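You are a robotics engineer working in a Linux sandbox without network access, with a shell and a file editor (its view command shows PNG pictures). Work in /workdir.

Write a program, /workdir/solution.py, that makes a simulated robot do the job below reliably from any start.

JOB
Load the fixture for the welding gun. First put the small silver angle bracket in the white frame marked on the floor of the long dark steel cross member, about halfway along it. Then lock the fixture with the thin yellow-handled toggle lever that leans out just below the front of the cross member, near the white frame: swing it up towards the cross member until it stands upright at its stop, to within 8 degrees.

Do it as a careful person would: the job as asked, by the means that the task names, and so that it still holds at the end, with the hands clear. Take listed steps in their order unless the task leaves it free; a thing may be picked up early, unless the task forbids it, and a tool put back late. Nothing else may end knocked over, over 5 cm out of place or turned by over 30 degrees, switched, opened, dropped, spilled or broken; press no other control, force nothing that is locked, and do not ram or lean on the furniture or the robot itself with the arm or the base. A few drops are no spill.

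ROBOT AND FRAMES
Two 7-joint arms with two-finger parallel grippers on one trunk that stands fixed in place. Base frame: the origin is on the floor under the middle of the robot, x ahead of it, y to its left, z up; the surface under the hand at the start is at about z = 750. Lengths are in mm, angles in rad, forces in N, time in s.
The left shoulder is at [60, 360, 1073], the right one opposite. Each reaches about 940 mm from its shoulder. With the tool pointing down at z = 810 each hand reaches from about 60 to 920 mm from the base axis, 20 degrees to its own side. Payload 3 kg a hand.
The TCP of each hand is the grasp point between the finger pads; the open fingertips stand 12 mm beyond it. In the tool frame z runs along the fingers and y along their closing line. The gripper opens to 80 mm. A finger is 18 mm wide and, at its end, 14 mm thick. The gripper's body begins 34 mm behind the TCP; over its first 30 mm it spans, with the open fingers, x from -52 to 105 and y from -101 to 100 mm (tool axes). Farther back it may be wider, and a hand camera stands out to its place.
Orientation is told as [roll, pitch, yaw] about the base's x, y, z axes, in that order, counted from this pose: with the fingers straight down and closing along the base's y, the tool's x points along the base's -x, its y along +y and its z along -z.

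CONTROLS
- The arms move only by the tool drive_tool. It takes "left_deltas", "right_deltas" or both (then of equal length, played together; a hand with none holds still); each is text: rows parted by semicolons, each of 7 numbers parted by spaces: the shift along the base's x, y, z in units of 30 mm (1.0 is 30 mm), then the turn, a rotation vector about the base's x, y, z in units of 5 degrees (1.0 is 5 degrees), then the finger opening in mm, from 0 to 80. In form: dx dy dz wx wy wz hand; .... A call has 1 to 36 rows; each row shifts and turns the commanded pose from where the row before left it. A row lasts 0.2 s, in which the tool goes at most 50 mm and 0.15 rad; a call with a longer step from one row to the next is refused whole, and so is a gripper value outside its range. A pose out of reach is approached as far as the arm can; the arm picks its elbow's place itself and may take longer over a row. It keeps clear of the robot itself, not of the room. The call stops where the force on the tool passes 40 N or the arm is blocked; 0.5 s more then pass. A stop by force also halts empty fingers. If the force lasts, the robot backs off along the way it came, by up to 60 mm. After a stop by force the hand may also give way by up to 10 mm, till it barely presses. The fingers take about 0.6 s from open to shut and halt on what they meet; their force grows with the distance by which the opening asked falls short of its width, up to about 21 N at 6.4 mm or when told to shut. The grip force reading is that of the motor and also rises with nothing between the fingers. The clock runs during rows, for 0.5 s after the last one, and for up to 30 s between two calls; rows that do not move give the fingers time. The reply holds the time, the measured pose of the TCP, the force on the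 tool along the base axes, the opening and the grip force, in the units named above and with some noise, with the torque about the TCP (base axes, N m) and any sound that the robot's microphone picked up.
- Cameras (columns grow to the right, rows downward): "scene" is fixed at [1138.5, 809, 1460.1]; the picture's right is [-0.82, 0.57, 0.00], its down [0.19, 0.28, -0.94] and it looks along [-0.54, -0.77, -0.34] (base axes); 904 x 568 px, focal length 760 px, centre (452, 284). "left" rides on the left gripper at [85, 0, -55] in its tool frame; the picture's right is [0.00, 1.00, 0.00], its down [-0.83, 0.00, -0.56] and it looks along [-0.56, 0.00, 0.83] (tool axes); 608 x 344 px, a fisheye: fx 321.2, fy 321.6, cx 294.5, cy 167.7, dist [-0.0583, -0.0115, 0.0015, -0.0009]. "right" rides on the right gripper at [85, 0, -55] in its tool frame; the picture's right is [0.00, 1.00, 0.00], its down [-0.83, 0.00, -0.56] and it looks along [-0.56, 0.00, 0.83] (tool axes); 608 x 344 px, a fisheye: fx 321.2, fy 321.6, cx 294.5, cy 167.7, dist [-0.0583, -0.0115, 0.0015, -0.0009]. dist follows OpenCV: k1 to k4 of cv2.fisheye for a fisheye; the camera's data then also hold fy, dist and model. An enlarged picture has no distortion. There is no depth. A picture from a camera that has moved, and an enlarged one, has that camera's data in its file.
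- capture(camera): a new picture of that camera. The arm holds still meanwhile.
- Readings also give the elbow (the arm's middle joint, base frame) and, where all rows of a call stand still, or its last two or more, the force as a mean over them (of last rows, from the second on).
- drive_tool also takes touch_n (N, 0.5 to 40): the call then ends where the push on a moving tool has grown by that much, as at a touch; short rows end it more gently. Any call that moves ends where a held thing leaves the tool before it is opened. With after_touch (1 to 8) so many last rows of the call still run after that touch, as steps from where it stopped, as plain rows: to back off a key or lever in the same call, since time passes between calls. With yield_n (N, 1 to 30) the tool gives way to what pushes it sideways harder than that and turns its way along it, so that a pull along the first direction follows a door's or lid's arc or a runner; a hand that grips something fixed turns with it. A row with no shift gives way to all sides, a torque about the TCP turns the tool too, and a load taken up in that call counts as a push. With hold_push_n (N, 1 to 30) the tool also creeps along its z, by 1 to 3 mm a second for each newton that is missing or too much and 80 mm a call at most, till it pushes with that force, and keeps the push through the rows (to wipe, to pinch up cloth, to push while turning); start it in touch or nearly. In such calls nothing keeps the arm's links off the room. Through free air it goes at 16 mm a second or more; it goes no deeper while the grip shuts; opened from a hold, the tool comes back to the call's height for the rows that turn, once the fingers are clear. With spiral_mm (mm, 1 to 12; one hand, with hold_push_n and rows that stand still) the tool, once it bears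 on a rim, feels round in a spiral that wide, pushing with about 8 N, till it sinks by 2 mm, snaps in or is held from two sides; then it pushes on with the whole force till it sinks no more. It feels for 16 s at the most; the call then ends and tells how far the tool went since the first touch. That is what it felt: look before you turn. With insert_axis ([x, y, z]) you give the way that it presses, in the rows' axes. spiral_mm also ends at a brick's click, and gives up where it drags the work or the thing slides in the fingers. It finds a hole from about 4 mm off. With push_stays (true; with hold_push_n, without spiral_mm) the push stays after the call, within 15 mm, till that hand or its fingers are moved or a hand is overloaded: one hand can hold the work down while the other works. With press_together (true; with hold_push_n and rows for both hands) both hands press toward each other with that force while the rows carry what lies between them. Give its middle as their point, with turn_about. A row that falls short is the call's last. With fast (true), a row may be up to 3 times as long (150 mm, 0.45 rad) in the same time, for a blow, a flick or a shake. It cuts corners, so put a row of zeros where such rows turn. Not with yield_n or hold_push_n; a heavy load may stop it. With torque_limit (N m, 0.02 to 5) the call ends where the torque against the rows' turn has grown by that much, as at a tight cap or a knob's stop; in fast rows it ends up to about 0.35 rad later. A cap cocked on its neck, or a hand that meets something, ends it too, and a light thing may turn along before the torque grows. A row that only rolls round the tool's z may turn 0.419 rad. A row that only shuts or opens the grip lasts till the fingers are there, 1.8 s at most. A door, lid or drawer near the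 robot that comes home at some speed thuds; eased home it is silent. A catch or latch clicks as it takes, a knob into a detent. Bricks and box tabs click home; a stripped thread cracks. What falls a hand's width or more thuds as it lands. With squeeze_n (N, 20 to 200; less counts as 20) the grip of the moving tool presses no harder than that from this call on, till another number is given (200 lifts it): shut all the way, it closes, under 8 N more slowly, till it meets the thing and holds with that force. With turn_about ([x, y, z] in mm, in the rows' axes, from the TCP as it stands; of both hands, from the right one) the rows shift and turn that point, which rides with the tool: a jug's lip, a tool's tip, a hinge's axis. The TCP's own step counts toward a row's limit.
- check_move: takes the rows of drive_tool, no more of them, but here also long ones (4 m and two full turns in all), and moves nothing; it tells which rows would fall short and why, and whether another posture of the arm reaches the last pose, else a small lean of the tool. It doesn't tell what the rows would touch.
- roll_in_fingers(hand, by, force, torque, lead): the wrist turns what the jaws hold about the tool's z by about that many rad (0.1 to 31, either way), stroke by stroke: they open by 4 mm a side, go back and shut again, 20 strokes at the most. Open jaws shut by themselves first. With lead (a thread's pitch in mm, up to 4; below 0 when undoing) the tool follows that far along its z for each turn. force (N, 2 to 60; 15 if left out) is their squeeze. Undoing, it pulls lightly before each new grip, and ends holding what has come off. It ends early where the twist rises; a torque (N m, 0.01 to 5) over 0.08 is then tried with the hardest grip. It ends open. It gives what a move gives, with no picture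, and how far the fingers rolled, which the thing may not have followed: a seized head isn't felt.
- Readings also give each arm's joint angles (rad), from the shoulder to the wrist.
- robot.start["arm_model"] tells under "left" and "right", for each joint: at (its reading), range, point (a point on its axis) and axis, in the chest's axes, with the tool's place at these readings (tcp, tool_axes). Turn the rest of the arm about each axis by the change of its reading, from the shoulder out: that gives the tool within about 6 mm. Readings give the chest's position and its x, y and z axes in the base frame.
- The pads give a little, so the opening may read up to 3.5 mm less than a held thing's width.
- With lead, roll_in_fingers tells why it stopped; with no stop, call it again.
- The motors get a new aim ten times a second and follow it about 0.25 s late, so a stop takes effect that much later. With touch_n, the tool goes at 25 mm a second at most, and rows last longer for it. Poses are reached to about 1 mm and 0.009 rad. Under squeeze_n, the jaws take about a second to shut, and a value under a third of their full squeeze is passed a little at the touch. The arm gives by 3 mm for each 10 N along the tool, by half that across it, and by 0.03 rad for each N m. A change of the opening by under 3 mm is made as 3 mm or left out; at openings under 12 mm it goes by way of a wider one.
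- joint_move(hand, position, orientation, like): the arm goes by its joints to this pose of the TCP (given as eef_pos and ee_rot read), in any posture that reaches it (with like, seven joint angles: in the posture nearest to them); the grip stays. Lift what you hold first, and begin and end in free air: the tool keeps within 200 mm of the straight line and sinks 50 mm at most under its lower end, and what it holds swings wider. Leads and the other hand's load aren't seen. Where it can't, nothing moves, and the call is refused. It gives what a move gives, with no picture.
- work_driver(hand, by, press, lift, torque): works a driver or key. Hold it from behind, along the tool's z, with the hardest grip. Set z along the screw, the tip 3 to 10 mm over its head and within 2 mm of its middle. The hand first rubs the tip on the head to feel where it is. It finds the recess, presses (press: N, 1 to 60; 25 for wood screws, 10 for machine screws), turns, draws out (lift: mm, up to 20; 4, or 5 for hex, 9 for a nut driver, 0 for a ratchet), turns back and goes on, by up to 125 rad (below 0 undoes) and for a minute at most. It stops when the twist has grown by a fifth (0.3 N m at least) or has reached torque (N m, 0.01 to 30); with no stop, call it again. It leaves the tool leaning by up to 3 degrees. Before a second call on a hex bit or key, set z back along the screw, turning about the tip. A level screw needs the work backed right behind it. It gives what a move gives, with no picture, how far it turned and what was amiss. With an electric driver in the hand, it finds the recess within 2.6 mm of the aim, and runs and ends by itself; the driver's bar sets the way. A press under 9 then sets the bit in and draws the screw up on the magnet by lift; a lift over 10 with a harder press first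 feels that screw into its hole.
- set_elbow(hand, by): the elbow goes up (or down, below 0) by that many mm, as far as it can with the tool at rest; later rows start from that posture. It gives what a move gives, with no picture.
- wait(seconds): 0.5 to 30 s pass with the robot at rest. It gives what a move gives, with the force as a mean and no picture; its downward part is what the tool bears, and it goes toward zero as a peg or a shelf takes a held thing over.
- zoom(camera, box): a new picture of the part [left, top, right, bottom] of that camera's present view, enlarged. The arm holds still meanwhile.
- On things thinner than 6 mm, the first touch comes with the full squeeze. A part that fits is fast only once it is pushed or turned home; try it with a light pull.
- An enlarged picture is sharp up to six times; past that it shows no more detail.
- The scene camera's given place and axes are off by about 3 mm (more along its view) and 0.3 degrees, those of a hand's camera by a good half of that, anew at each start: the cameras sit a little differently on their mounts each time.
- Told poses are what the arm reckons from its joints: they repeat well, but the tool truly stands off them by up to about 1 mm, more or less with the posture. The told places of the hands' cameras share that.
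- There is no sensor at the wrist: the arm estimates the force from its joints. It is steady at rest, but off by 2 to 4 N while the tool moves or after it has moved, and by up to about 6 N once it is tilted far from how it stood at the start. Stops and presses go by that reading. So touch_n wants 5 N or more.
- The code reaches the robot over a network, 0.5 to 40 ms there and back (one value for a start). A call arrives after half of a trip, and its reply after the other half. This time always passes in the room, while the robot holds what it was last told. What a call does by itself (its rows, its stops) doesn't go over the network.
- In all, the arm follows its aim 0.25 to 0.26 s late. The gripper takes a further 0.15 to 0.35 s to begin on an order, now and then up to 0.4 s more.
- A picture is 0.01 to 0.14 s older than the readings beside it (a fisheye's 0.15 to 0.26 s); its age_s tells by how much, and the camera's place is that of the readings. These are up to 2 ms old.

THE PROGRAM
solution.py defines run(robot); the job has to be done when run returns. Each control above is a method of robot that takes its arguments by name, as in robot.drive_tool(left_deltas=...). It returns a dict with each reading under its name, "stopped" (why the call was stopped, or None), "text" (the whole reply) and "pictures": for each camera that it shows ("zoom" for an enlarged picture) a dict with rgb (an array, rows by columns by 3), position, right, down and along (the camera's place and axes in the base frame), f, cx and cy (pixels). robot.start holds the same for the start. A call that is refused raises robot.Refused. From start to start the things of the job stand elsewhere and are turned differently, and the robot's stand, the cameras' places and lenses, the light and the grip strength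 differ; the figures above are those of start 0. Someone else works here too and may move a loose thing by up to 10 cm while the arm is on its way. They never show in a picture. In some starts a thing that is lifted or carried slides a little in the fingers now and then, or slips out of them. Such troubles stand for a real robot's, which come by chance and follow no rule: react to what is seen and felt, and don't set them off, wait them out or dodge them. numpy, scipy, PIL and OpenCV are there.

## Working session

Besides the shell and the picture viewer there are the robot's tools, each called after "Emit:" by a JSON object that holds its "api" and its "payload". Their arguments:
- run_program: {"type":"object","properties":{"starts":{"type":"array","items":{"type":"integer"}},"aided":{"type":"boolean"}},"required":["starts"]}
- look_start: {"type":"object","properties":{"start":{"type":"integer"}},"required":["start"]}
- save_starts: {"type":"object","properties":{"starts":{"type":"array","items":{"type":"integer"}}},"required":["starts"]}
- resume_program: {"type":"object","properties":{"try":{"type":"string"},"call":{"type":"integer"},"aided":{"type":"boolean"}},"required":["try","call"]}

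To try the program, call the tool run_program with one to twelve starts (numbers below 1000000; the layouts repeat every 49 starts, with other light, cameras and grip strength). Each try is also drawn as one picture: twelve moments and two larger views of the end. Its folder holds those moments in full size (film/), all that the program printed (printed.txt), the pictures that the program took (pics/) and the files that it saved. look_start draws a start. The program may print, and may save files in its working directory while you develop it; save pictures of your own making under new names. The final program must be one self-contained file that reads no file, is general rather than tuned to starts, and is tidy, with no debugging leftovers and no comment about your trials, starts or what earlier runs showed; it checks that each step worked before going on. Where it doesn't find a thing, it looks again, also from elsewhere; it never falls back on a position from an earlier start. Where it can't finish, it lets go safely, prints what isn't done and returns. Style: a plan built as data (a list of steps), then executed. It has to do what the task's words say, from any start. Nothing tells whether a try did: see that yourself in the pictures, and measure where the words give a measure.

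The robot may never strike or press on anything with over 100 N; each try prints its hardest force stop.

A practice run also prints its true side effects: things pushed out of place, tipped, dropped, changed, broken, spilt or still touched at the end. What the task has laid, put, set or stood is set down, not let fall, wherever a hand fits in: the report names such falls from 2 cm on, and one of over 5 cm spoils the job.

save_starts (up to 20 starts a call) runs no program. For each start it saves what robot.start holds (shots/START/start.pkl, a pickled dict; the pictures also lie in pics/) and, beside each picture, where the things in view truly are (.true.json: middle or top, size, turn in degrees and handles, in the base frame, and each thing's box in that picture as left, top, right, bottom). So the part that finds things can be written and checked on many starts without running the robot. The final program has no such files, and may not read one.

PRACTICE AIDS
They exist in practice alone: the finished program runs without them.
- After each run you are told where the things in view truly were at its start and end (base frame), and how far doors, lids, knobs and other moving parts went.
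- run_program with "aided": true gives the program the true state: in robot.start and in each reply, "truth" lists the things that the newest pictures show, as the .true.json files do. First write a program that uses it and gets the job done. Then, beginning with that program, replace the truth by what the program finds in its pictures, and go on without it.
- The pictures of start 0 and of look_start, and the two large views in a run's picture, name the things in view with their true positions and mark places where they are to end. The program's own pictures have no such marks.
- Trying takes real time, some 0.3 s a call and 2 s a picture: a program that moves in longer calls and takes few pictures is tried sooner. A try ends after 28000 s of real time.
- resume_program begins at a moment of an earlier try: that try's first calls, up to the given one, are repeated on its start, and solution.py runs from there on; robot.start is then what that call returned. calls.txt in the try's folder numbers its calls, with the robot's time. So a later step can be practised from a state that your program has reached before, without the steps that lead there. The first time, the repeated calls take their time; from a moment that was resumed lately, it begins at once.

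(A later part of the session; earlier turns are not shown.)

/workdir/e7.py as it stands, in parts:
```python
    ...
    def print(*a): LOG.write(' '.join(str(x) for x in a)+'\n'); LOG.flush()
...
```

```bash
cd /workdir; for d in runs/032_*; do echo "== $d"; grep -E "##|slid|found|stop: .*force on the tool (passed|was)|Trace|Error" $d/log.txt | cut -c1-150 | head -24; done
```

```text
== runs/032_start0
  33.3 found [322.0, -87.6, 775.9] t0.9 y-90.2 | true [320.0, -85.0, 775.0] t0 y-90.0
  62.0 ## 0 [320.0, -85.0, 775.0] t0 y-90.0 ok 41s [] []
  86.6 found [610.3, 126.6, 775.2] t1.6 y-77.8 | true [609.0, 129.0, 772.0] t0 y-77.0
 115.1 ## 1 [609.0, 129.0, 772.0] t0 y-77.0 ok 40s [] []
 137.6 found [649.2, 252.2, 772.4] t1.6 y-119.0 | true [647.0, 254.0, 772.0] t0 y-119.0
 164.3 slid True [583.0, 243.0, 829.0] lean[0.0, -30.0] spin-0
 181.5 found [576.2, 259.2, 772.2] t1.2 y-121.7 | true [575.0, 261.0, 772.0] t0 y-122.0
 213.2 ## 2 [647.0, 254.0, 772.0] t0 y-119.0 ok 87s [] []
 236.2 found [556.9, 234.5, 772.0] t0.5 y-101.5 | true [555.0, 236.0, 772.0] t0 y-102.0
 267.7 ## 3 [555.0, 236.0, 772.0] t0 y-102.0 ok 43s [] []
 291.9 found [528.1, 63.1, 773.8] t1.1 y123.1 | true [526.0, 66.0, 772.0] t0 y123.0
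 334.5 ## 4 [526.0, 66.0, 772.0] t0 y123.0 ok 55s [] []
 358.5 found [632.2, 220.8, 772.3] t1.1 y-109.0 | true [630.0, 223.0, 772.0] t0 y-109.0
 406.1 found [481.9, 142.2, 770.5] t0.8 y-89.6 | true [481.0, 145.0, 772.0] t0 y-90.0
 436.9 ## 5 [630.0, 223.0, 772.0] t0 y-109.0 ok 91s [] []
== runs/032_start15
  31.8 found [349.9, 150.6, 776.7] t0.6 y-90.0 | true [350.0, 150.0, 775.0] t0 y-90.0
  60.1 ## 0 [350.0, 150.0, 775.0] t0 y-90.0 ok 39s [] []
  82.0 found [596.4, 222.1, 772.1] t0.9 y-96.5 | true [597.0, 223.0, 772.0] t0 y-97.0
 110.3 ## 1 [597.0, 223.0, 772.0] t0 y-97.0 ok 39s [] []
 133.9 found [656.7, 246.9, 771.9] t90.2 y-65.2 | true [657.0, 247.0, 772.0] t90 y-65.0
 186.2 found [514.4, 224.5, 772.3] t90.2 y-89.2 | true [515.0, 225.0, 772.0] t90 y-89.0
 234.3 found [508.7, 267.2, 772.4] t0.5 y-89.2 | true [509.0, 267.0, 772.0] t0 y-89.0
 266.8 ## 2 [657.0, 247.0, 772.0] t90 y-65.0 ok 144s [] []
 289.8 found [570.0, 273.3, 773.3] t0.6 y-77.1 | true [571.0, 274.0, 772.0] t0 y-77.0
 320.9 ## 3 [571.0, 274.0, 772.0] t0 y-77.0 ok 43s [] []
 379.9 found [662.3, 345.8, 776.3] t90.9 y-81.3 | true [662.0, 347.0, 775.0] t90 y-76.0
 432.8 slid True [574.0, 349.0, 827.0] lean[0.0, -25.0] spin-0
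 554.7 found [596.5, 350.1, 775.6] t90.1 y1.1 | true [595.0, 351.0, 775.0] t90 y-59.0
 603.5 slid True [508.0, 356.0, 822.0] lean[-0.0, -20.0] spin180
 619.4 found [522.0, 354.6, 776.1] t89.9 y42.0 | true [522.0, 356.0, 775.0] t90 y-63.0
 680.2 found [493.3, 227.7, 772.5] t0.7 y-84.3 | true [494.0, 228.0, 772.0] t0 y-84.0
 709.9 ## 4 [662.0, 347.0, 775.0] t90 y-76.0 ok 377s [] []
 733.5 found [629.8, 255.8, 771.7] t0.8 y-112.2 | true [630.0, 256.0, 772.0] t0 y-112.0
 761.3 slid True [573.0, 250.0, 823.0] lean[-0.0, -20.0] spin-0
 779.9 found [556.2, 257.3, 773.2] t0.8 y-112.8 | true [557.0, 257.0, 772.0] t0 y-113.0
 813.1 ## 5 [630.0, 256.0, 772.0] t0 y-112.0 ok 92s [] []
== runs/032_start167
  32.5 found [369.2, 102.1, 772.4] t0.4 y-90.0 | true [368.0, 100.0, 775.0] t0 y-90.0
  60.5 ## 0 [368.0, 100.0, 775.0] t0 y-90.0 ok 39s [] []
  82.2 found [553.1, 155.9, 767.9] t0.5 y-95.6 | true [552.0, 154.0, 772.0] t0 y-96.0
 110.3 ## 1 [552.0, 154.0, 772.0] t0 y-96.0 ok 39s [] []
 134.6 found [652.5, 202.5, 769.5] t0.4 y-91.1 | true [651.0, 201.0, 772.0] t0 y-91.0
 162.2 slid True [581.0, 202.0, 832.0] lean[0.0, -25.0] spin-0
 179.8 found [578.4, 204.5, 769.6] t0.9 y-90.4 | true [577.0, 203.0, 772.0] t0 y-90.0
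 208.3 ## 2 [651.0, 201.0, 772.0] t0 y-91.0 ok 85s [] []
 232.2 found [595.8, 253.7, 749.7] t136.3 y51.9 | true [594.0, 252.0, 752.0] t135 y52.0
 255.8 slid True [522.0, 255.0, 822.0] lean[0.0, -20.0] spin180
 271.1 found [534.4, 256.5, 748.9] t136.1 y86.6 | true [533.0, 255.0, 752.0] t135 y87.0
 318.8 found [508.6, 182.3, 769.3] t0.5 y90.3 | true [507.0, 181.0, 772.0] t0 y90.0
 359.9 ## 3 [594.0, 252.0, 752.0] t135 y52.0 ok 139s [] []
 383.6 found [618.5, 181.3, 770.6] t0.6 y-89.6 | true [618.0, 179.0, 772.0] t0 y-90.0
 414.1 ## 4 [618.0, 179.0, 772.0] t0 y-90.0 ok 43s [] []
 438.8 found [563.0, 241.1, 769.3] t0.7 y-93.9 | true [562.0, 239.0, 772.0] t0 y-94.0
 471.4 ## 5 [562.0, 239.0, 772.0] t0 y-94.0 ok 46s [] []
== runs/032_start25
  47.3 found [271.2, -297.9, 774.2] t0.1 y-90.0 | true [274.0, -300.0, 775.0] t0 y-90.0
  93.7 found [482.5, -138.2, 770.4] t0.3 y-89.6 | true [485.0, -141.0, 772.0] t0 y-90.0
 121.4 ## 0 [274.0, -300.0, 775.0] t0 y-90.0 ok 85s [] []
 145.0 found [634.6, -197.9, 771.0] t0.3 y-107.4 | true [637.0, -200.0, 772.0] t0 y-107.0
 172.2 slid True [579.0, -203.0, 831.0] lean[0.0, -25.0] spin-0
 189.4 found [579.6, -183.2, 770.3] t0.5 y179.4 | true [582.0, -186.0, 772.0] t0 y179.0
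 222.2 found [648.6, -188.2, 771.2] t0.4 y-179.7 | true [651.0, -191.0, 772.0] t0 y-180.0
 274.5 found [479.9, -140.5, 770.0] t0.4 y-89.5 | true [483.0, -143.0, 772.0] t0 y-89.0
 303.7 ## 1 [637.0, -200.0, 772.0] t0 y-107.0 ok 170s ['the bracket is not where it wa'] []
 500.4 found [656.4, -190.9, 771.9] t1.1 y-69.9 | true [659.0, -193.0, 772.0] t0 y-70.0
 528.6 slid True [584.0, -183.0, 829.0] lean[0.0, -30.0] spin0
 713.1 found [659.3, -201.8, 771.3] t1.1 y-74.7 | true [662.0, -204.0, 772.0] t0 y-75.0
 713.1 slid False [540.0, -92.0, 1060.0] lean[0.0, -26.0] spin180
 893.2 found [659.1, -201.9, 771.7] t1.0 y-74.6 | true [662.0, -204.0, 772.0] t0 y-75.0
 893.2 slid False [539.0, -92.0, 1060.0] lean[0.0, -26.0] spin180
 908.5 ## 2 [659.0, -193.0, 772.0] t0 y-70.0 FAILED 592s ['the hand cannot get at the bra', 'the hand cannot get at the bra'] []
```

```bash
cd /workdir && cat src/[a-y]_*.py > solution.py && python -c "import solution" && awk 'length>118{print FNR": "length}' solution.py; md5sum solution.py; wc -l solution.py; python -c "
print([49*k+l for k,l in zip(range(15,27),(34,35,38,39,40,41,42,43,44,45,46,47))])"
```

```text
35fa7388e6c4064d2d091c1b7ce41196  solution.py
1153 solution.py
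[769, 819, 871, 921, 971, 1021, 1071, 1121, 1171, 1221, 1271, 1321]
```

Emit:
{"api": "run_program", "payload": {"starts": [769,819,871,921,971,1021,1071,1121,1171,1221,1271,1321], "aided": false}}

```text
start 769: the program ran to its end; ended at 129 s after 67 calls; force stops 0; side effects: none; picture: runs/033_start769/film.png
truly, at the start (base frame, mm): reinforcing bracket middle [320.0, -95.0, 775.0], turned -90.0 degrees; white frame in the cross member top [970.0, 220.0, 1043.0], turned -90.0 degrees; yellow toggle lever middle [779.0, 116.0, 992.0], turned to 60.0 degrees (shut 0.0, open 60.0)
truly, at the end (base frame, mm): reinforcing bracket middle [971.0, 221.0, 1065.0], turned -90.0 degrees; white frame in the cross member top [970.0, 220.0, 1043.0], turned -90.0 degrees; yellow toggle lever middle [826.0, 116.0, 993.0], turned to -0.1 degrees (shut 0.0, open 60.0); steel cross member middle [970.0, 200.0, 1070.0], turned -90.0 degrees; worn electrode cap middle [530.0, 65.0, 761.0], turned -90.0 degrees; wire brush middle [475.0, 375.0, 770.0], turned -86.0 degrees; worn electrode cap middle [550.0, 20.0, 761.0], turned -90.0 degrees
truly, parts that move: yellow toggle lever turns from 0 (shut) to 60 (open) degrees: 60 at the start, -0.1 to 60 on the way, -0.1 at the end; green weld button slides from 0 (shut) to 4 (open) mm: -0 at the start, -0 to -0 on the way, -0 at the end; white jaw button slides from 0 (shut) to 4 (open) mm: -0 at the start, -0 to -0 on the way, -0 at the end; inner left clamp arm turns from -3 (shut) to 100 (open) degrees: -0.4 at the start, -0.4 to -0.4 on the way, -0.4 at the end; clamp switch turns from 0 (shut) to 60 (open) degrees: 0 at the start, 0 to 0 on the way, 0 at the end; blue reset button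 slides from 0 (shut) to 4 (open) mm: -0 at the start, -0 to -0 on the way, -0 at the end; weld switch turns from 0 (shut) to 60 (open) degrees: 0 at the start, 0 to 0 on the way, 0 at the end; zero count button slides from 0 (shut) to 4 (open) mm: -0 at the start, -0 to -0 on the way, -0 at the end
The bracket is in the white frame and the lever is locked.

start 819: the program ran to its end; ended at 145 s after 92 calls; force stops 0; side effects: none; picture: runs/033_start819/film.png
truly, at the start (base frame, mm): reinforcing bracket middle [320.0, 196.0, 775.0], turned -90.0 degrees; white frame in the cross member top [970.0, 220.0, 1043.0], turned -90.0 degrees; yellow toggle lever middle [779.0, 116.0, 992.0], turned to 60.0 degrees (shut 0.0, open 60.0)
truly, at the end (base frame, mm): reinforcing bracket middle [970.0, 220.0, 1065.0], turned -90.0 degrees; white frame in the cross member top [970.0, 220.0, 1043.0], turned -90.0 degrees; yellow toggle lever middle [826.0, 116.0, 993.0], turned to -0.1 degrees (shut 0.0, open 60.0); steel cross member middle [970.0, 200.0, 1070.0], turned -90.0 degrees; worn electrode cap middle [530.0, 65.0, 761.0], turned -90.0 degrees; worn electrode cap middle [550.0, 20.0, 761.0], turned -90.0 degrees
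truly, parts that move: yellow toggle lever turns from 0 (shut) to 60 (open) degrees: 60 at the start, -0.1 to 60 on the way, -0.1 at the end; green weld button slides from 0 (shut) to 4 (open) mm: -0 at the start, -0 to -0 on the way, -0 at the end; inner left clamp arm turns from -3 (shut) to 100 (open) degrees: -0.4 at the start, -0.4 to -0.4 on the way, -0.4 at the end; upper electrode arm turns from -11 (shut) to 4 (open) degrees: 0 at the start, 0 to 0 on the way, 0 at the end; inner right clamp arm turns from -3 (shut) to 100 (open) degrees: -0.4 at the start, -0.4 to -0.4 on the way, -0.4 at the end; outer left clamp arm turns from -3 (shut) to 100 (open) degrees: -0.4 at the start, -0.4 to -0.4 on the way, -0.4 at the end
Could not pick up the bracket: the bracket is not where it was
The bracket is in the white frame and the lever is locked.

start 871: the program ran to its end; ended at 149 s after 95 calls; force stops 0; side effects: none; picture: runs/033_start871/film.png
truly, at the start (base frame, mm): reinforcing bracket middle [320.0, -71.0, 775.0], turned -90.0 degrees; white frame in the cross member top [970.0, 220.0, 1043.0], turned -90.0 degrees; yellow toggle lever middle [779.0, 116.0, 992.0], turned to 60.0 degrees (shut 0.0, open 60.0)
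truly, at the end (base frame, mm): reinforcing bracket middle [968.0, 220.0, 1065.0], turned -90.0 degrees; white frame in the cross member top [970.0, 220.0, 1043.0], turned -90.0 degrees; yellow toggle lever middle [826.0, 116.0, 993.0], turned to -0.1 degrees (shut 0.0, open 60.0); steel cross member middle [970.0, 200.0, 1070.0], turned -90.0 degrees; worn electrode cap middle [530.0, 65.0, 761.0], turned -90.0 degrees; worn electrode cap middle [550.0, 20.0, 761.0], turned -90.0 degrees
truly, parts that move: yellow toggle lever turns from 0 (shut) to 60 (open) degrees: 60 at the start, -0.1 to 60 on the way, -0.1 at the end; inner left clamp arm turns from -3 (shut) to 100 (open) degrees: -0.4 at the start, -0.4 to -0.4 on the way, -0.4 at the end; clamp switch turns from 0 (shut) to 60 (open) degrees: 0 at the start, 0 to 0 on the way, 0 at the end; blue reset button slides from 0 (shut) to 4 (open) mm: -0 at the start, -0 to -0 on the way, -0 at the end; weld switch turns from 0 (shut) to 60 (open) degrees: 0 at the start, 0 to 0 on the way, 0 at the end; zero count button slides from 0 (shut) to 4 (open) mm: -0 at the start, -0 to -0 on the way, -0 at the end; upper electrode arm turns from -11 (shut) to 4 (open) degrees: 0 at the start, 0 to 0 on the way, 0 at the end; inner right clamp arm turns from -3 (shut) to 100 (open) degrees: -0.4 at the start, -0.4 to -0.4 on the way, -0.4 at the end
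Could not pick up the bracket: the bracket slipped in or out of the fingers
The bracket is in the white frame and the lever is locked.

start 921: the program ran to its end; ended at 138 s after 87 calls; force stops 0; side effects: none; picture: runs/033_start921/film.png
truly, at the start (base frame, mm): reinforcing bracket middle [320.0, -69.0, 775.0], turned -90.0 degrees; white frame in the cross member top [970.0, 220.0, 1043.0], turned -90.0 degrees; yellow toggle lever middle [779.0, 116.0, 992.0], turned to 60.0 degrees (shut 0.0, open 60.0)
truly, at the end (base frame, mm): reinforcing bracket middle [970.0, 220.0, 1065.0], turned -90.0 degrees; white frame in the cross member top [970.0, 220.0, 1043.0], turned -90.0 degrees; yellow toggle lever middle [826.0, 116.0, 993.0], turned to -0.1 degrees (shut 0.0, open 60.0); steel cross member middle [970.0, 200.0, 1070.0], turned -90.0 degrees; worn electrode cap middle [530.0, 65.0, 761.0], turned -90.0 degrees; worn electrode cap middle [550.0, 20.0, 761.0], turned -90.0 degrees
truly, parts that move: yellow toggle lever turns from 0 (shut) to 60 (open) degrees: 60 at the start, -0.1 to 60 on the way, -0.1 at the end; green weld button slides from 0 (shut) to 4 (open) mm: -0 at the start, -0 to -0 on the way, -0 at the end; inner left clamp arm turns from -3 (shut) to 100 (open) degrees: -0.4 at the start, -0.4 to -0.4 on the way, -0.4 at the end; clamp switch turns from 0 (shut) to 60 (open) degrees: 0 at the start, 0 to 0 on the way, 0 at the end; blue reset button slides from 0 (shut) to 4 (open) mm: -0 at the start, -0 to -0 on the way, -0 at the end; weld switch turns from 0 (shut) to 60 (open) degrees: 0 at the start, 0 to 0 on the way, 0 at the end; zero count button slides from 0 (shut) to 4 (open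) mm: -0 at the start, -0 to -0 on the way, -0 at the end; upper electrode arm turns from -11 (shut) to 4 (open) degrees: 0 at the start, 0 to 0 on the way, 0 at the end
Could not pick up the bracket: the bracket is not where it was
The bracket is in the white frame and the lever is locked.

start 971: the program ran to its end; ended at 113 s after 68 calls; force stops 0; side effects: none; picture: runs/033_start971/film.png
truly, at the start (base frame, mm): reinforcing bracket middle [320.0, 165.0, 775.0], turned -90.0 degrees; white frame in the cross member top [970.0, 320.0, 1043.0], turned -90.0 degrees; yellow toggle lever middle [779.0, 216.0, 992.0], turned to 60.0 degrees (shut 0.0, open 60.0)
truly, at the end (base frame, mm): reinforcing bracket middle [969.0, 321.0, 1065.0], turned -90.0 degrees; yellow toggle lever middle [826.0, 216.0, 993.0], turned to -0.1 degrees (shut 0.0, open 60.0); steel cross member middle [970.0, 300.0, 1070.0], turned -90.0 degrees; worn electrode cap middle [530.0, 165.0, 761.0], turned -90.0 degrees; worn electrode cap middle [550.0, 120.0, 761.0], turned -90.0 degrees
truly, parts that move: yellow toggle lever turns from 0 (shut) to 60 (open) degrees: 60 at the start, -0.1 to 60 on the way, -0.1 at the end; green weld button slides from 0 (shut) to 4 (open) mm: -0 at the start, -0 to -0 on the way, -0 at the end; white jaw button slides from 0 (shut) to 4 (open) mm: -0 at the start, -0 to -0 on the way, -0 at the end; inner left clamp arm turns from -3 (shut) to 100 (open) degrees: -0.4 at the start, -0.4 to -0.4 on the way, -0.4 at the end; upper electrode arm turns from -11 (shut) to 4 (open) degrees: 0 at the start, 0 to 0 on the way, 0 at the end; inner right clamp arm turns from -3 (shut) to 100 (open) degrees: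 -0.4 at the start, -0.4 to -0.4 on the way, -0.4 at the end; outer left clamp arm turns from -3 (shut) to 100 (open) degrees: -0.4 at the start, -0.4 to -0.4 on the way, -0.4 at the end
The bracket is in the white frame and the lever is locked.

start 1021: the program ran to its end; ended at 109 s after 68 calls; force stops 0; side effects: none; picture: runs/033_start1021/film.png
truly, at the start (base frame, mm): reinforcing bracket middle [320.0, 170.0, 775.0], turned -90.0 degrees; white frame in the cross member top [970.0, 220.0, 1043.0], turned -90.0 degrees; yellow toggle lever middle [779.0, 116.0, 992.0], turned to 60.0 degrees (shut 0.0, open 60.0)
truly, at the end (base frame, mm): reinforcing bracket middle [969.0, 220.0, 1065.0], turned -90.0 degrees; white frame in the cross member top [970.0, 220.0, 1043.0], turned -90.0 degrees; yellow toggle lever middle [826.0, 116.0, 993.0], turned to -0.1 degrees (shut 0.0, open 60.0); steel cross member middle [970.0, 200.0, 1070.0], turned -90.0 degrees; worn electrode cap middle [530.0, 65.0, 761.0], turned -90.0 degrees; worn electrode cap middle [550.0, 20.0, 761.0], turned -90.0 degrees
truly, parts that move: yellow toggle lever turns from 0 (shut) to 60 (open) degrees: 60 at the start, -0.1 to 60 on the way, -0.1 at the end; green weld button slides from 0 (shut) to 4 (open) mm: -0 at the start, -0 to -0 on the way, -0 at the end; inner left clamp arm turns from -3 (shut) to 100 (open) degrees: -0.4 at the start, -0.4 to -0.4 on the way, -0.4 at the end; upper electrode arm turns from -11 (shut) to 4 (open) degrees: 0 at the start, 0 to 0 on the way, 0 at the end; inner right clamp arm turns from -3 (shut) to 100 (open) degrees: -0.4 at the start, -0.4 to -0.4 on the way, -0.4 at the end; outer left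 clamp arm turns from -3 (shut) to 100 (open) degrees: -0.4 at the start, -0.4 to -0.4 on the way, -0.4 at the end
The bracket is in the white frame and the lever is locked.

start 1071: the program ran to its end; ended at 323 s after 200 calls; force stops 0; side effects: none; picture: runs/033_start1071/film.png
truly, at the start (base frame, mm): reinforcing bracket middle [320.0, 160.0, 775.0], turned -90.0 degrees; white frame in the cross member top [970.0, 220.0, 1043.0], turned -90.0 degrees; yellow toggle lever middle [779.0, 116.0, 992.0], turned to 60.0 degrees (shut 0.0, open 60.0)
truly, at the end (base frame, mm): reinforcing bracket middle [970.0, 220.0, 1065.0], turned -90.0 degrees; white frame in the cross member top [970.0, 220.0, 1043.0], turned -90.0 degrees; yellow toggle lever middle [826.0, 116.0, 993.0], turned to -0.1 degrees (shut 0.0, open 60.0); steel cross member middle [970.0, 200.0, 1070.0], turned -90.0 degrees; worn electrode cap middle [530.0, 65.0, 761.0], turned -90.0 degrees; worn electrode cap middle [550.0, 20.0, 761.0], turned -90.0 degrees
truly, parts that move: yellow toggle lever turns from 0 (shut) to 60 (open) degrees: 60 at the start, -0.1 to 60 on the way, -0.1 at the end; green weld button slides from 0 (shut) to 4 (open) mm: -0 at the start, -0 to -0 on the way, -0 at the end; inner left clamp arm turns from -3 (shut) to 100 (open) degrees: -0.4 at the start, -0.4 to -0.4 on the way, -0.4 at the end; clamp switch turns from 0 (shut) to 60 (open) degrees: 0 at the start, 0 to 0 on the way, 0 at the end; upper electrode arm turns from -11 (shut) to 4 (open) degrees: 0 at the start, 0 to 0 on the way, 0 at the end; inner right clamp arm turns from -3 (shut) to 100 (open) degrees: -0.4 at the start, -0.4 to -0.4 on the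 way, -0.4 at the end; outer left clamp arm turns from -3 (shut) to 100 (open) degrees: -0.4 at the start, -0.4 to -0.4 on the way, -0.4 at the end
Could not pick up the bracket: the bracket slipped in or out of the fingers
Could not pick up the bracket: the bracket slipped in or out of the fingers
Could not pick up the bracket: the bracket is not where it was
Could not pick up the bracket: the bracket slipped in or out of the fingers
The bracket is in the white frame and the lever is locked.

start 1121: the program ran to its end; ended at 150 s after 87 calls; force stops 0; side effects: none; picture: runs/033_start1121/film.png
truly, at the start (base frame, mm): reinforcing bracket middle [320.0, -103.0, 775.0], turned -90.0 degrees; white frame in the cross member top [970.0, 170.0, 1043.0], turned -90.0 degrees; yellow toggle lever middle [779.0, 66.0, 992.0], turned to 60.0 degrees (shut 0.0, open 60.0)
truly, at the end (base frame, mm): reinforcing bracket middle [969.0, 170.0, 1065.0], turned -90.0 degrees; white frame in the cross member top [970.0, 170.0, 1043.0], turned -90.0 degrees; yellow toggle lever middle [826.0, 66.0, 993.0], turned to -0.1 degrees (shut 0.0, open 60.0); steel cross member middle [970.0, 150.0, 1070.0], turned -90.0 degrees; worn electrode cap middle [530.0, 15.0, 761.0], turned -90.0 degrees
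truly, parts that move: yellow toggle lever turns from 0 (shut) to 60 (open) degrees: 60 at the start, -0.1 to 60 on the way, -0.1 at the end; inner left clamp arm turns from -3 (shut) to 100 (open) degrees: -0.4 at the start, -0.4 to -0.4 on the way, -0.4 at the end; clamp switch turns from 0 (shut) to 60 (open) degrees: 0 at the start, 0 to 0 on the way, 0 at the end; blue reset button slides from 0 (shut) to 4 (open) mm: -0 at the start, -0 to -0 on the way, -0 at the end; weld switch turns from 0 (shut) to 60 (open) degrees: 0 at the start, 0 to 0 on the way, 0 at the end; zero count button slides from 0 (shut) to 4 (open) mm: -0 at the start, -0 to -0 on the way, -0 at the end; upper electrode arm turns from -11 (shut) to 4 (open) degrees: 0 at the start, 0 to 0 on the way, 0 at the end; inner right clamp arm turns from -3 (shut) to 100 (open) degrees: -0.4 at the start, -0.4 to -0.4 on the way, -0.4 at the end
Could not pick up the bracket: the bracket is not where it was
The bracket is in the white frame and the lever is locked.

start 1171: the program ran to its end; ended at 107 s after 67 calls; force stops 0; side effects: none; picture: runs/033_start1171/film.png
truly, at the start (base frame, mm): reinforcing bracket middle [320.0, -69.0, 775.0], turned -90.0 degrees; white frame in the cross member top [970.0, 220.0, 1043.0], turned -90.0 degrees; yellow toggle lever middle [779.0, 116.0, 992.0], turned to 60.0 degrees (shut 0.0, open 60.0)
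truly, at the end (base frame, mm): reinforcing bracket middle [971.0, 220.0, 1065.0], turned -90.0 degrees; white frame in the cross member top [970.0, 220.0, 1043.0], turned -90.0 degrees; yellow toggle lever middle [826.0, 116.0, 993.0], turned to -0.1 degrees (shut 0.0, open 60.0); steel cross member middle [970.0, 200.0, 1070.0], turned -90.0 degrees; worn electrode cap middle [530.0, 65.0, 761.0], turned -90.0 degrees; worn electrode cap middle [550.0, 20.0, 761.0], turned -90.0 degrees
truly, parts that move: yellow toggle lever turns from 0 (shut) to 60 (open) degrees: 60 at the start, -0.1 to 60 on the way, -0.1 at the end; inner left clamp arm turns from -3 (shut) to 100 (open) degrees: -0.4 at the start, -0.4 to -0.4 on the way, -0.4 at the end; clamp switch turns from 0 (shut) to 60 (open) degrees: 0 at the start, 0 to 0 on the way, 0 at the end; blue reset button slides from 0 (shut) to 4 (open) mm: -0 at the start, -0 to -0 on the way, -0 at the end; weld switch turns from 0 (shut) to 60 (open) degrees: 0 at the start, 0 to 0 on the way, 0 at the end; zero count button slides from 0 (shut) to 4 (open) mm: -0 at the start, -0 to -0 on the way, -0 at the end; upper electrode arm turns from -11 (shut) to 4 (open) degrees: 0 at the start, 0 to 0 on the way, 0 at the end; inner right clamp arm turns from -3 (shut) to 100 (open) degrees: -0.4 at the start, -0.4 to -0.4 on the way, -0.4 at the end
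The bracket is in the white frame and the lever is locked.

start 1221: the program ran to its end; ended at 112 s after 68 calls; force stops 0; side effects: none; picture: runs/033_start1221/film.png
truly, at the start (base frame, mm): reinforcing bracket middle [320.0, 165.0, 775.0], turned -90.0 degrees; white frame in the cross member top [970.0, 320.0, 1043.0], turned -90.0 degrees; yellow toggle lever middle [779.0, 216.0, 992.0], turned to 60.0 degrees (shut 0.0, open 60.0)
truly, at the end (base frame, mm): reinforcing bracket middle [970.0, 320.0, 1065.0], turned -90.0 degrees; white frame in the cross member top [970.0, 320.0, 1043.0], turned -90.0 degrees; yellow toggle lever middle [826.0, 216.0, 993.0], turned to -0.1 degrees (shut 0.0, open 60.0); worn electrode cap middle [530.0, 165.0, 761.0], turned -90.0 degrees; steel cross member middle [970.0, 300.0, 1070.0], turned -90.0 degrees; worn electrode cap middle [550.0, 120.0, 761.0], turned -90.0 degrees
truly, parts that move: yellow toggle lever turns from 0 (shut) to 60 (open) degrees: 60 at the start, -0.1 to 60 on the way, -0.1 at the end; green weld button slides from 0 (shut) to 4 (open) mm: -0 at the start, -0 to -0 on the way, -0 at the end; white jaw button slides from 0 (shut) to 4 (open) mm: -0 at the start, -0 to -0 on the way, -0 at the end; inner left clamp arm turns from -3 (shut) to 100 (open) degrees: -0.4 at the start, -0.4 to -0.4 on the way, -0.4 at the end; upper electrode arm turns from -11 (shut) to 4 (open) degrees: 0 at the start, 0 to 0 on the way, 0 at the end; inner right clamp arm turns from -3 (shut) to 100 (open) degrees: -0.4 at the start, -0.4 to -0.4 on the way, -0.4 at the end; outer left clamp arm turns from -3 (shut) to 100 (open) degrees: -0.4 at the start, -0.4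 to -0.4 on the way, -0.4 at the end
The bracket is in the white frame and the lever is locked.

start 1271: the program ran to its end; ended at 110 s after 68 calls; force stops 0; side effects: none; picture: runs/033_start1271/film.png
truly, at the start (base frame, mm): reinforcing bracket middle [320.0, 170.0, 775.0], turned -90.0 degrees; white frame in the cross member top [970.0, 220.0, 1043.0], turned -90.0 degrees; yellow toggle lever middle [779.0, 116.0, 992.0], turned to 60.0 degrees (shut 0.0, open 60.0)
truly, at the end (base frame, mm): reinforcing bracket middle [971.0, 219.0, 1065.0], turned -90.0 degrees; white frame in the cross member top [970.0, 220.0, 1043.0], turned -90.0 degrees; yellow toggle lever middle [826.0, 116.0, 993.0], turned to -0.1 degrees (shut 0.0, open 60.0); steel cross member middle [970.0, 200.0, 1070.0], turned -90.0 degrees; worn electrode cap middle [530.0, 65.0, 761.0], turned -90.0 degrees; worn electrode cap middle [550.0, 20.0, 761.0], turned -90.0 degrees
truly, parts that move: yellow toggle lever turns from 0 (shut) to 60 (open) degrees: 60 at the start, -0.1 to 60 on the way, -0.1 at the end; inner left clamp arm turns from -3 (shut) to 100 (open) degrees: -0.4 at the start, -0.4 to -0.4 on the way, -0.4 at the end; upper electrode arm turns from -11 (shut) to 4 (open) degrees: 0 at the start, 0 to 0 on the way, 0 at the end; inner right clamp arm turns from -3 (shut) to 100 (open) degrees: -0.4 at the start, -0.4 to -0.4 on the way, -0.4 at the end; outer left clamp arm turns from -3 (shut) to 100 (open) degrees: -0.4 at the start, -0.4 to -0.4 on the way, -0.4 at the end
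The bracket is in the white frame and the lever is locked.

start 1321: the program ran to its end; ended at 152 s after 97 calls; force stops 0; side effects: none; picture: runs/033_start1321/film.png
truly, at the start (base frame, mm): reinforcing bracket middle [320.0, 160.0, 775.0], turned -90.0 degrees; white frame in the cross member top [970.0, 220.0, 1043.0], turned -90.0 degrees; yellow toggle lever middle [779.0, 116.0, 992.0], turned to 60.0 degrees (shut 0.0, open 60.0)
truly, at the end (base frame, mm): reinforcing bracket middle [968.0, 220.0, 1065.0], turned -90.0 degrees; white frame in the cross member top [970.0, 220.0, 1043.0], turned -90.0 degrees; yellow toggle lever middle [826.0, 116.0, 993.0], turned to -0.1 degrees (shut 0.0, open 60.0); steel cross member middle [970.0, 200.0, 1070.0], turned -90.0 degrees; worn electrode cap middle [530.0, 65.0, 761.0], turned -90.0 degrees; worn electrode cap middle [550.0, 20.0, 761.0], turned -90.0 degrees
truly, parts that move: yellow toggle lever turns from 0 (shut) to 60 (open) degrees: 60 at the start, -0.1 to 60 on the way, -0.1 at the end; inner left clamp arm turns from -3 (shut) to 100 (open) degrees: -0.4 at the start, -0.4 to -0.4 on the way, -0.4 at the end; upper electrode arm turns from -11 (shut) to 4 (open) degrees: 0 at the start, 0 to 0 on the way, 0 at the end; inner right clamp arm turns from -3 (shut) to 100 (open) degrees: -0.4 at the start, -0.4 to -0.4 on the way, -0.4 at the end; outer left clamp arm turns from -3 (shut) to 100 (open) degrees: -0.4 at the start, -0.4 to -0.4 on the way, -0.4 at the end
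Could not pick up the bracket: the bracket slipped in or out of the fingers
The bracket is in the white frame and the lever is locked.
```

```bash
cd /workdir && python - <<'E'
import cv2,glob,numpy as np
ims=[]
for s in (1321,871):
    z=sorted(glob.glob('runs/033_start%d/pics/*_zoom.png'%s))
    ims.append(np.hstack([cv2.resize(cv2.imread(f),(400,400)) for f in (z[-5],z[-3],z[-1])]))
cv2.imwrite('v/a.png',np.vstack(ims))
print([49*k+l for k,l in zip(range(40,52),(7,25,21,48,18,23,3,4,17,36,25,7))])
E
```

```text
[1967, 2034, 2079, 2155, 2174, 2228, 2257, 2307, 2369, 2437, 2475, 2506]
```

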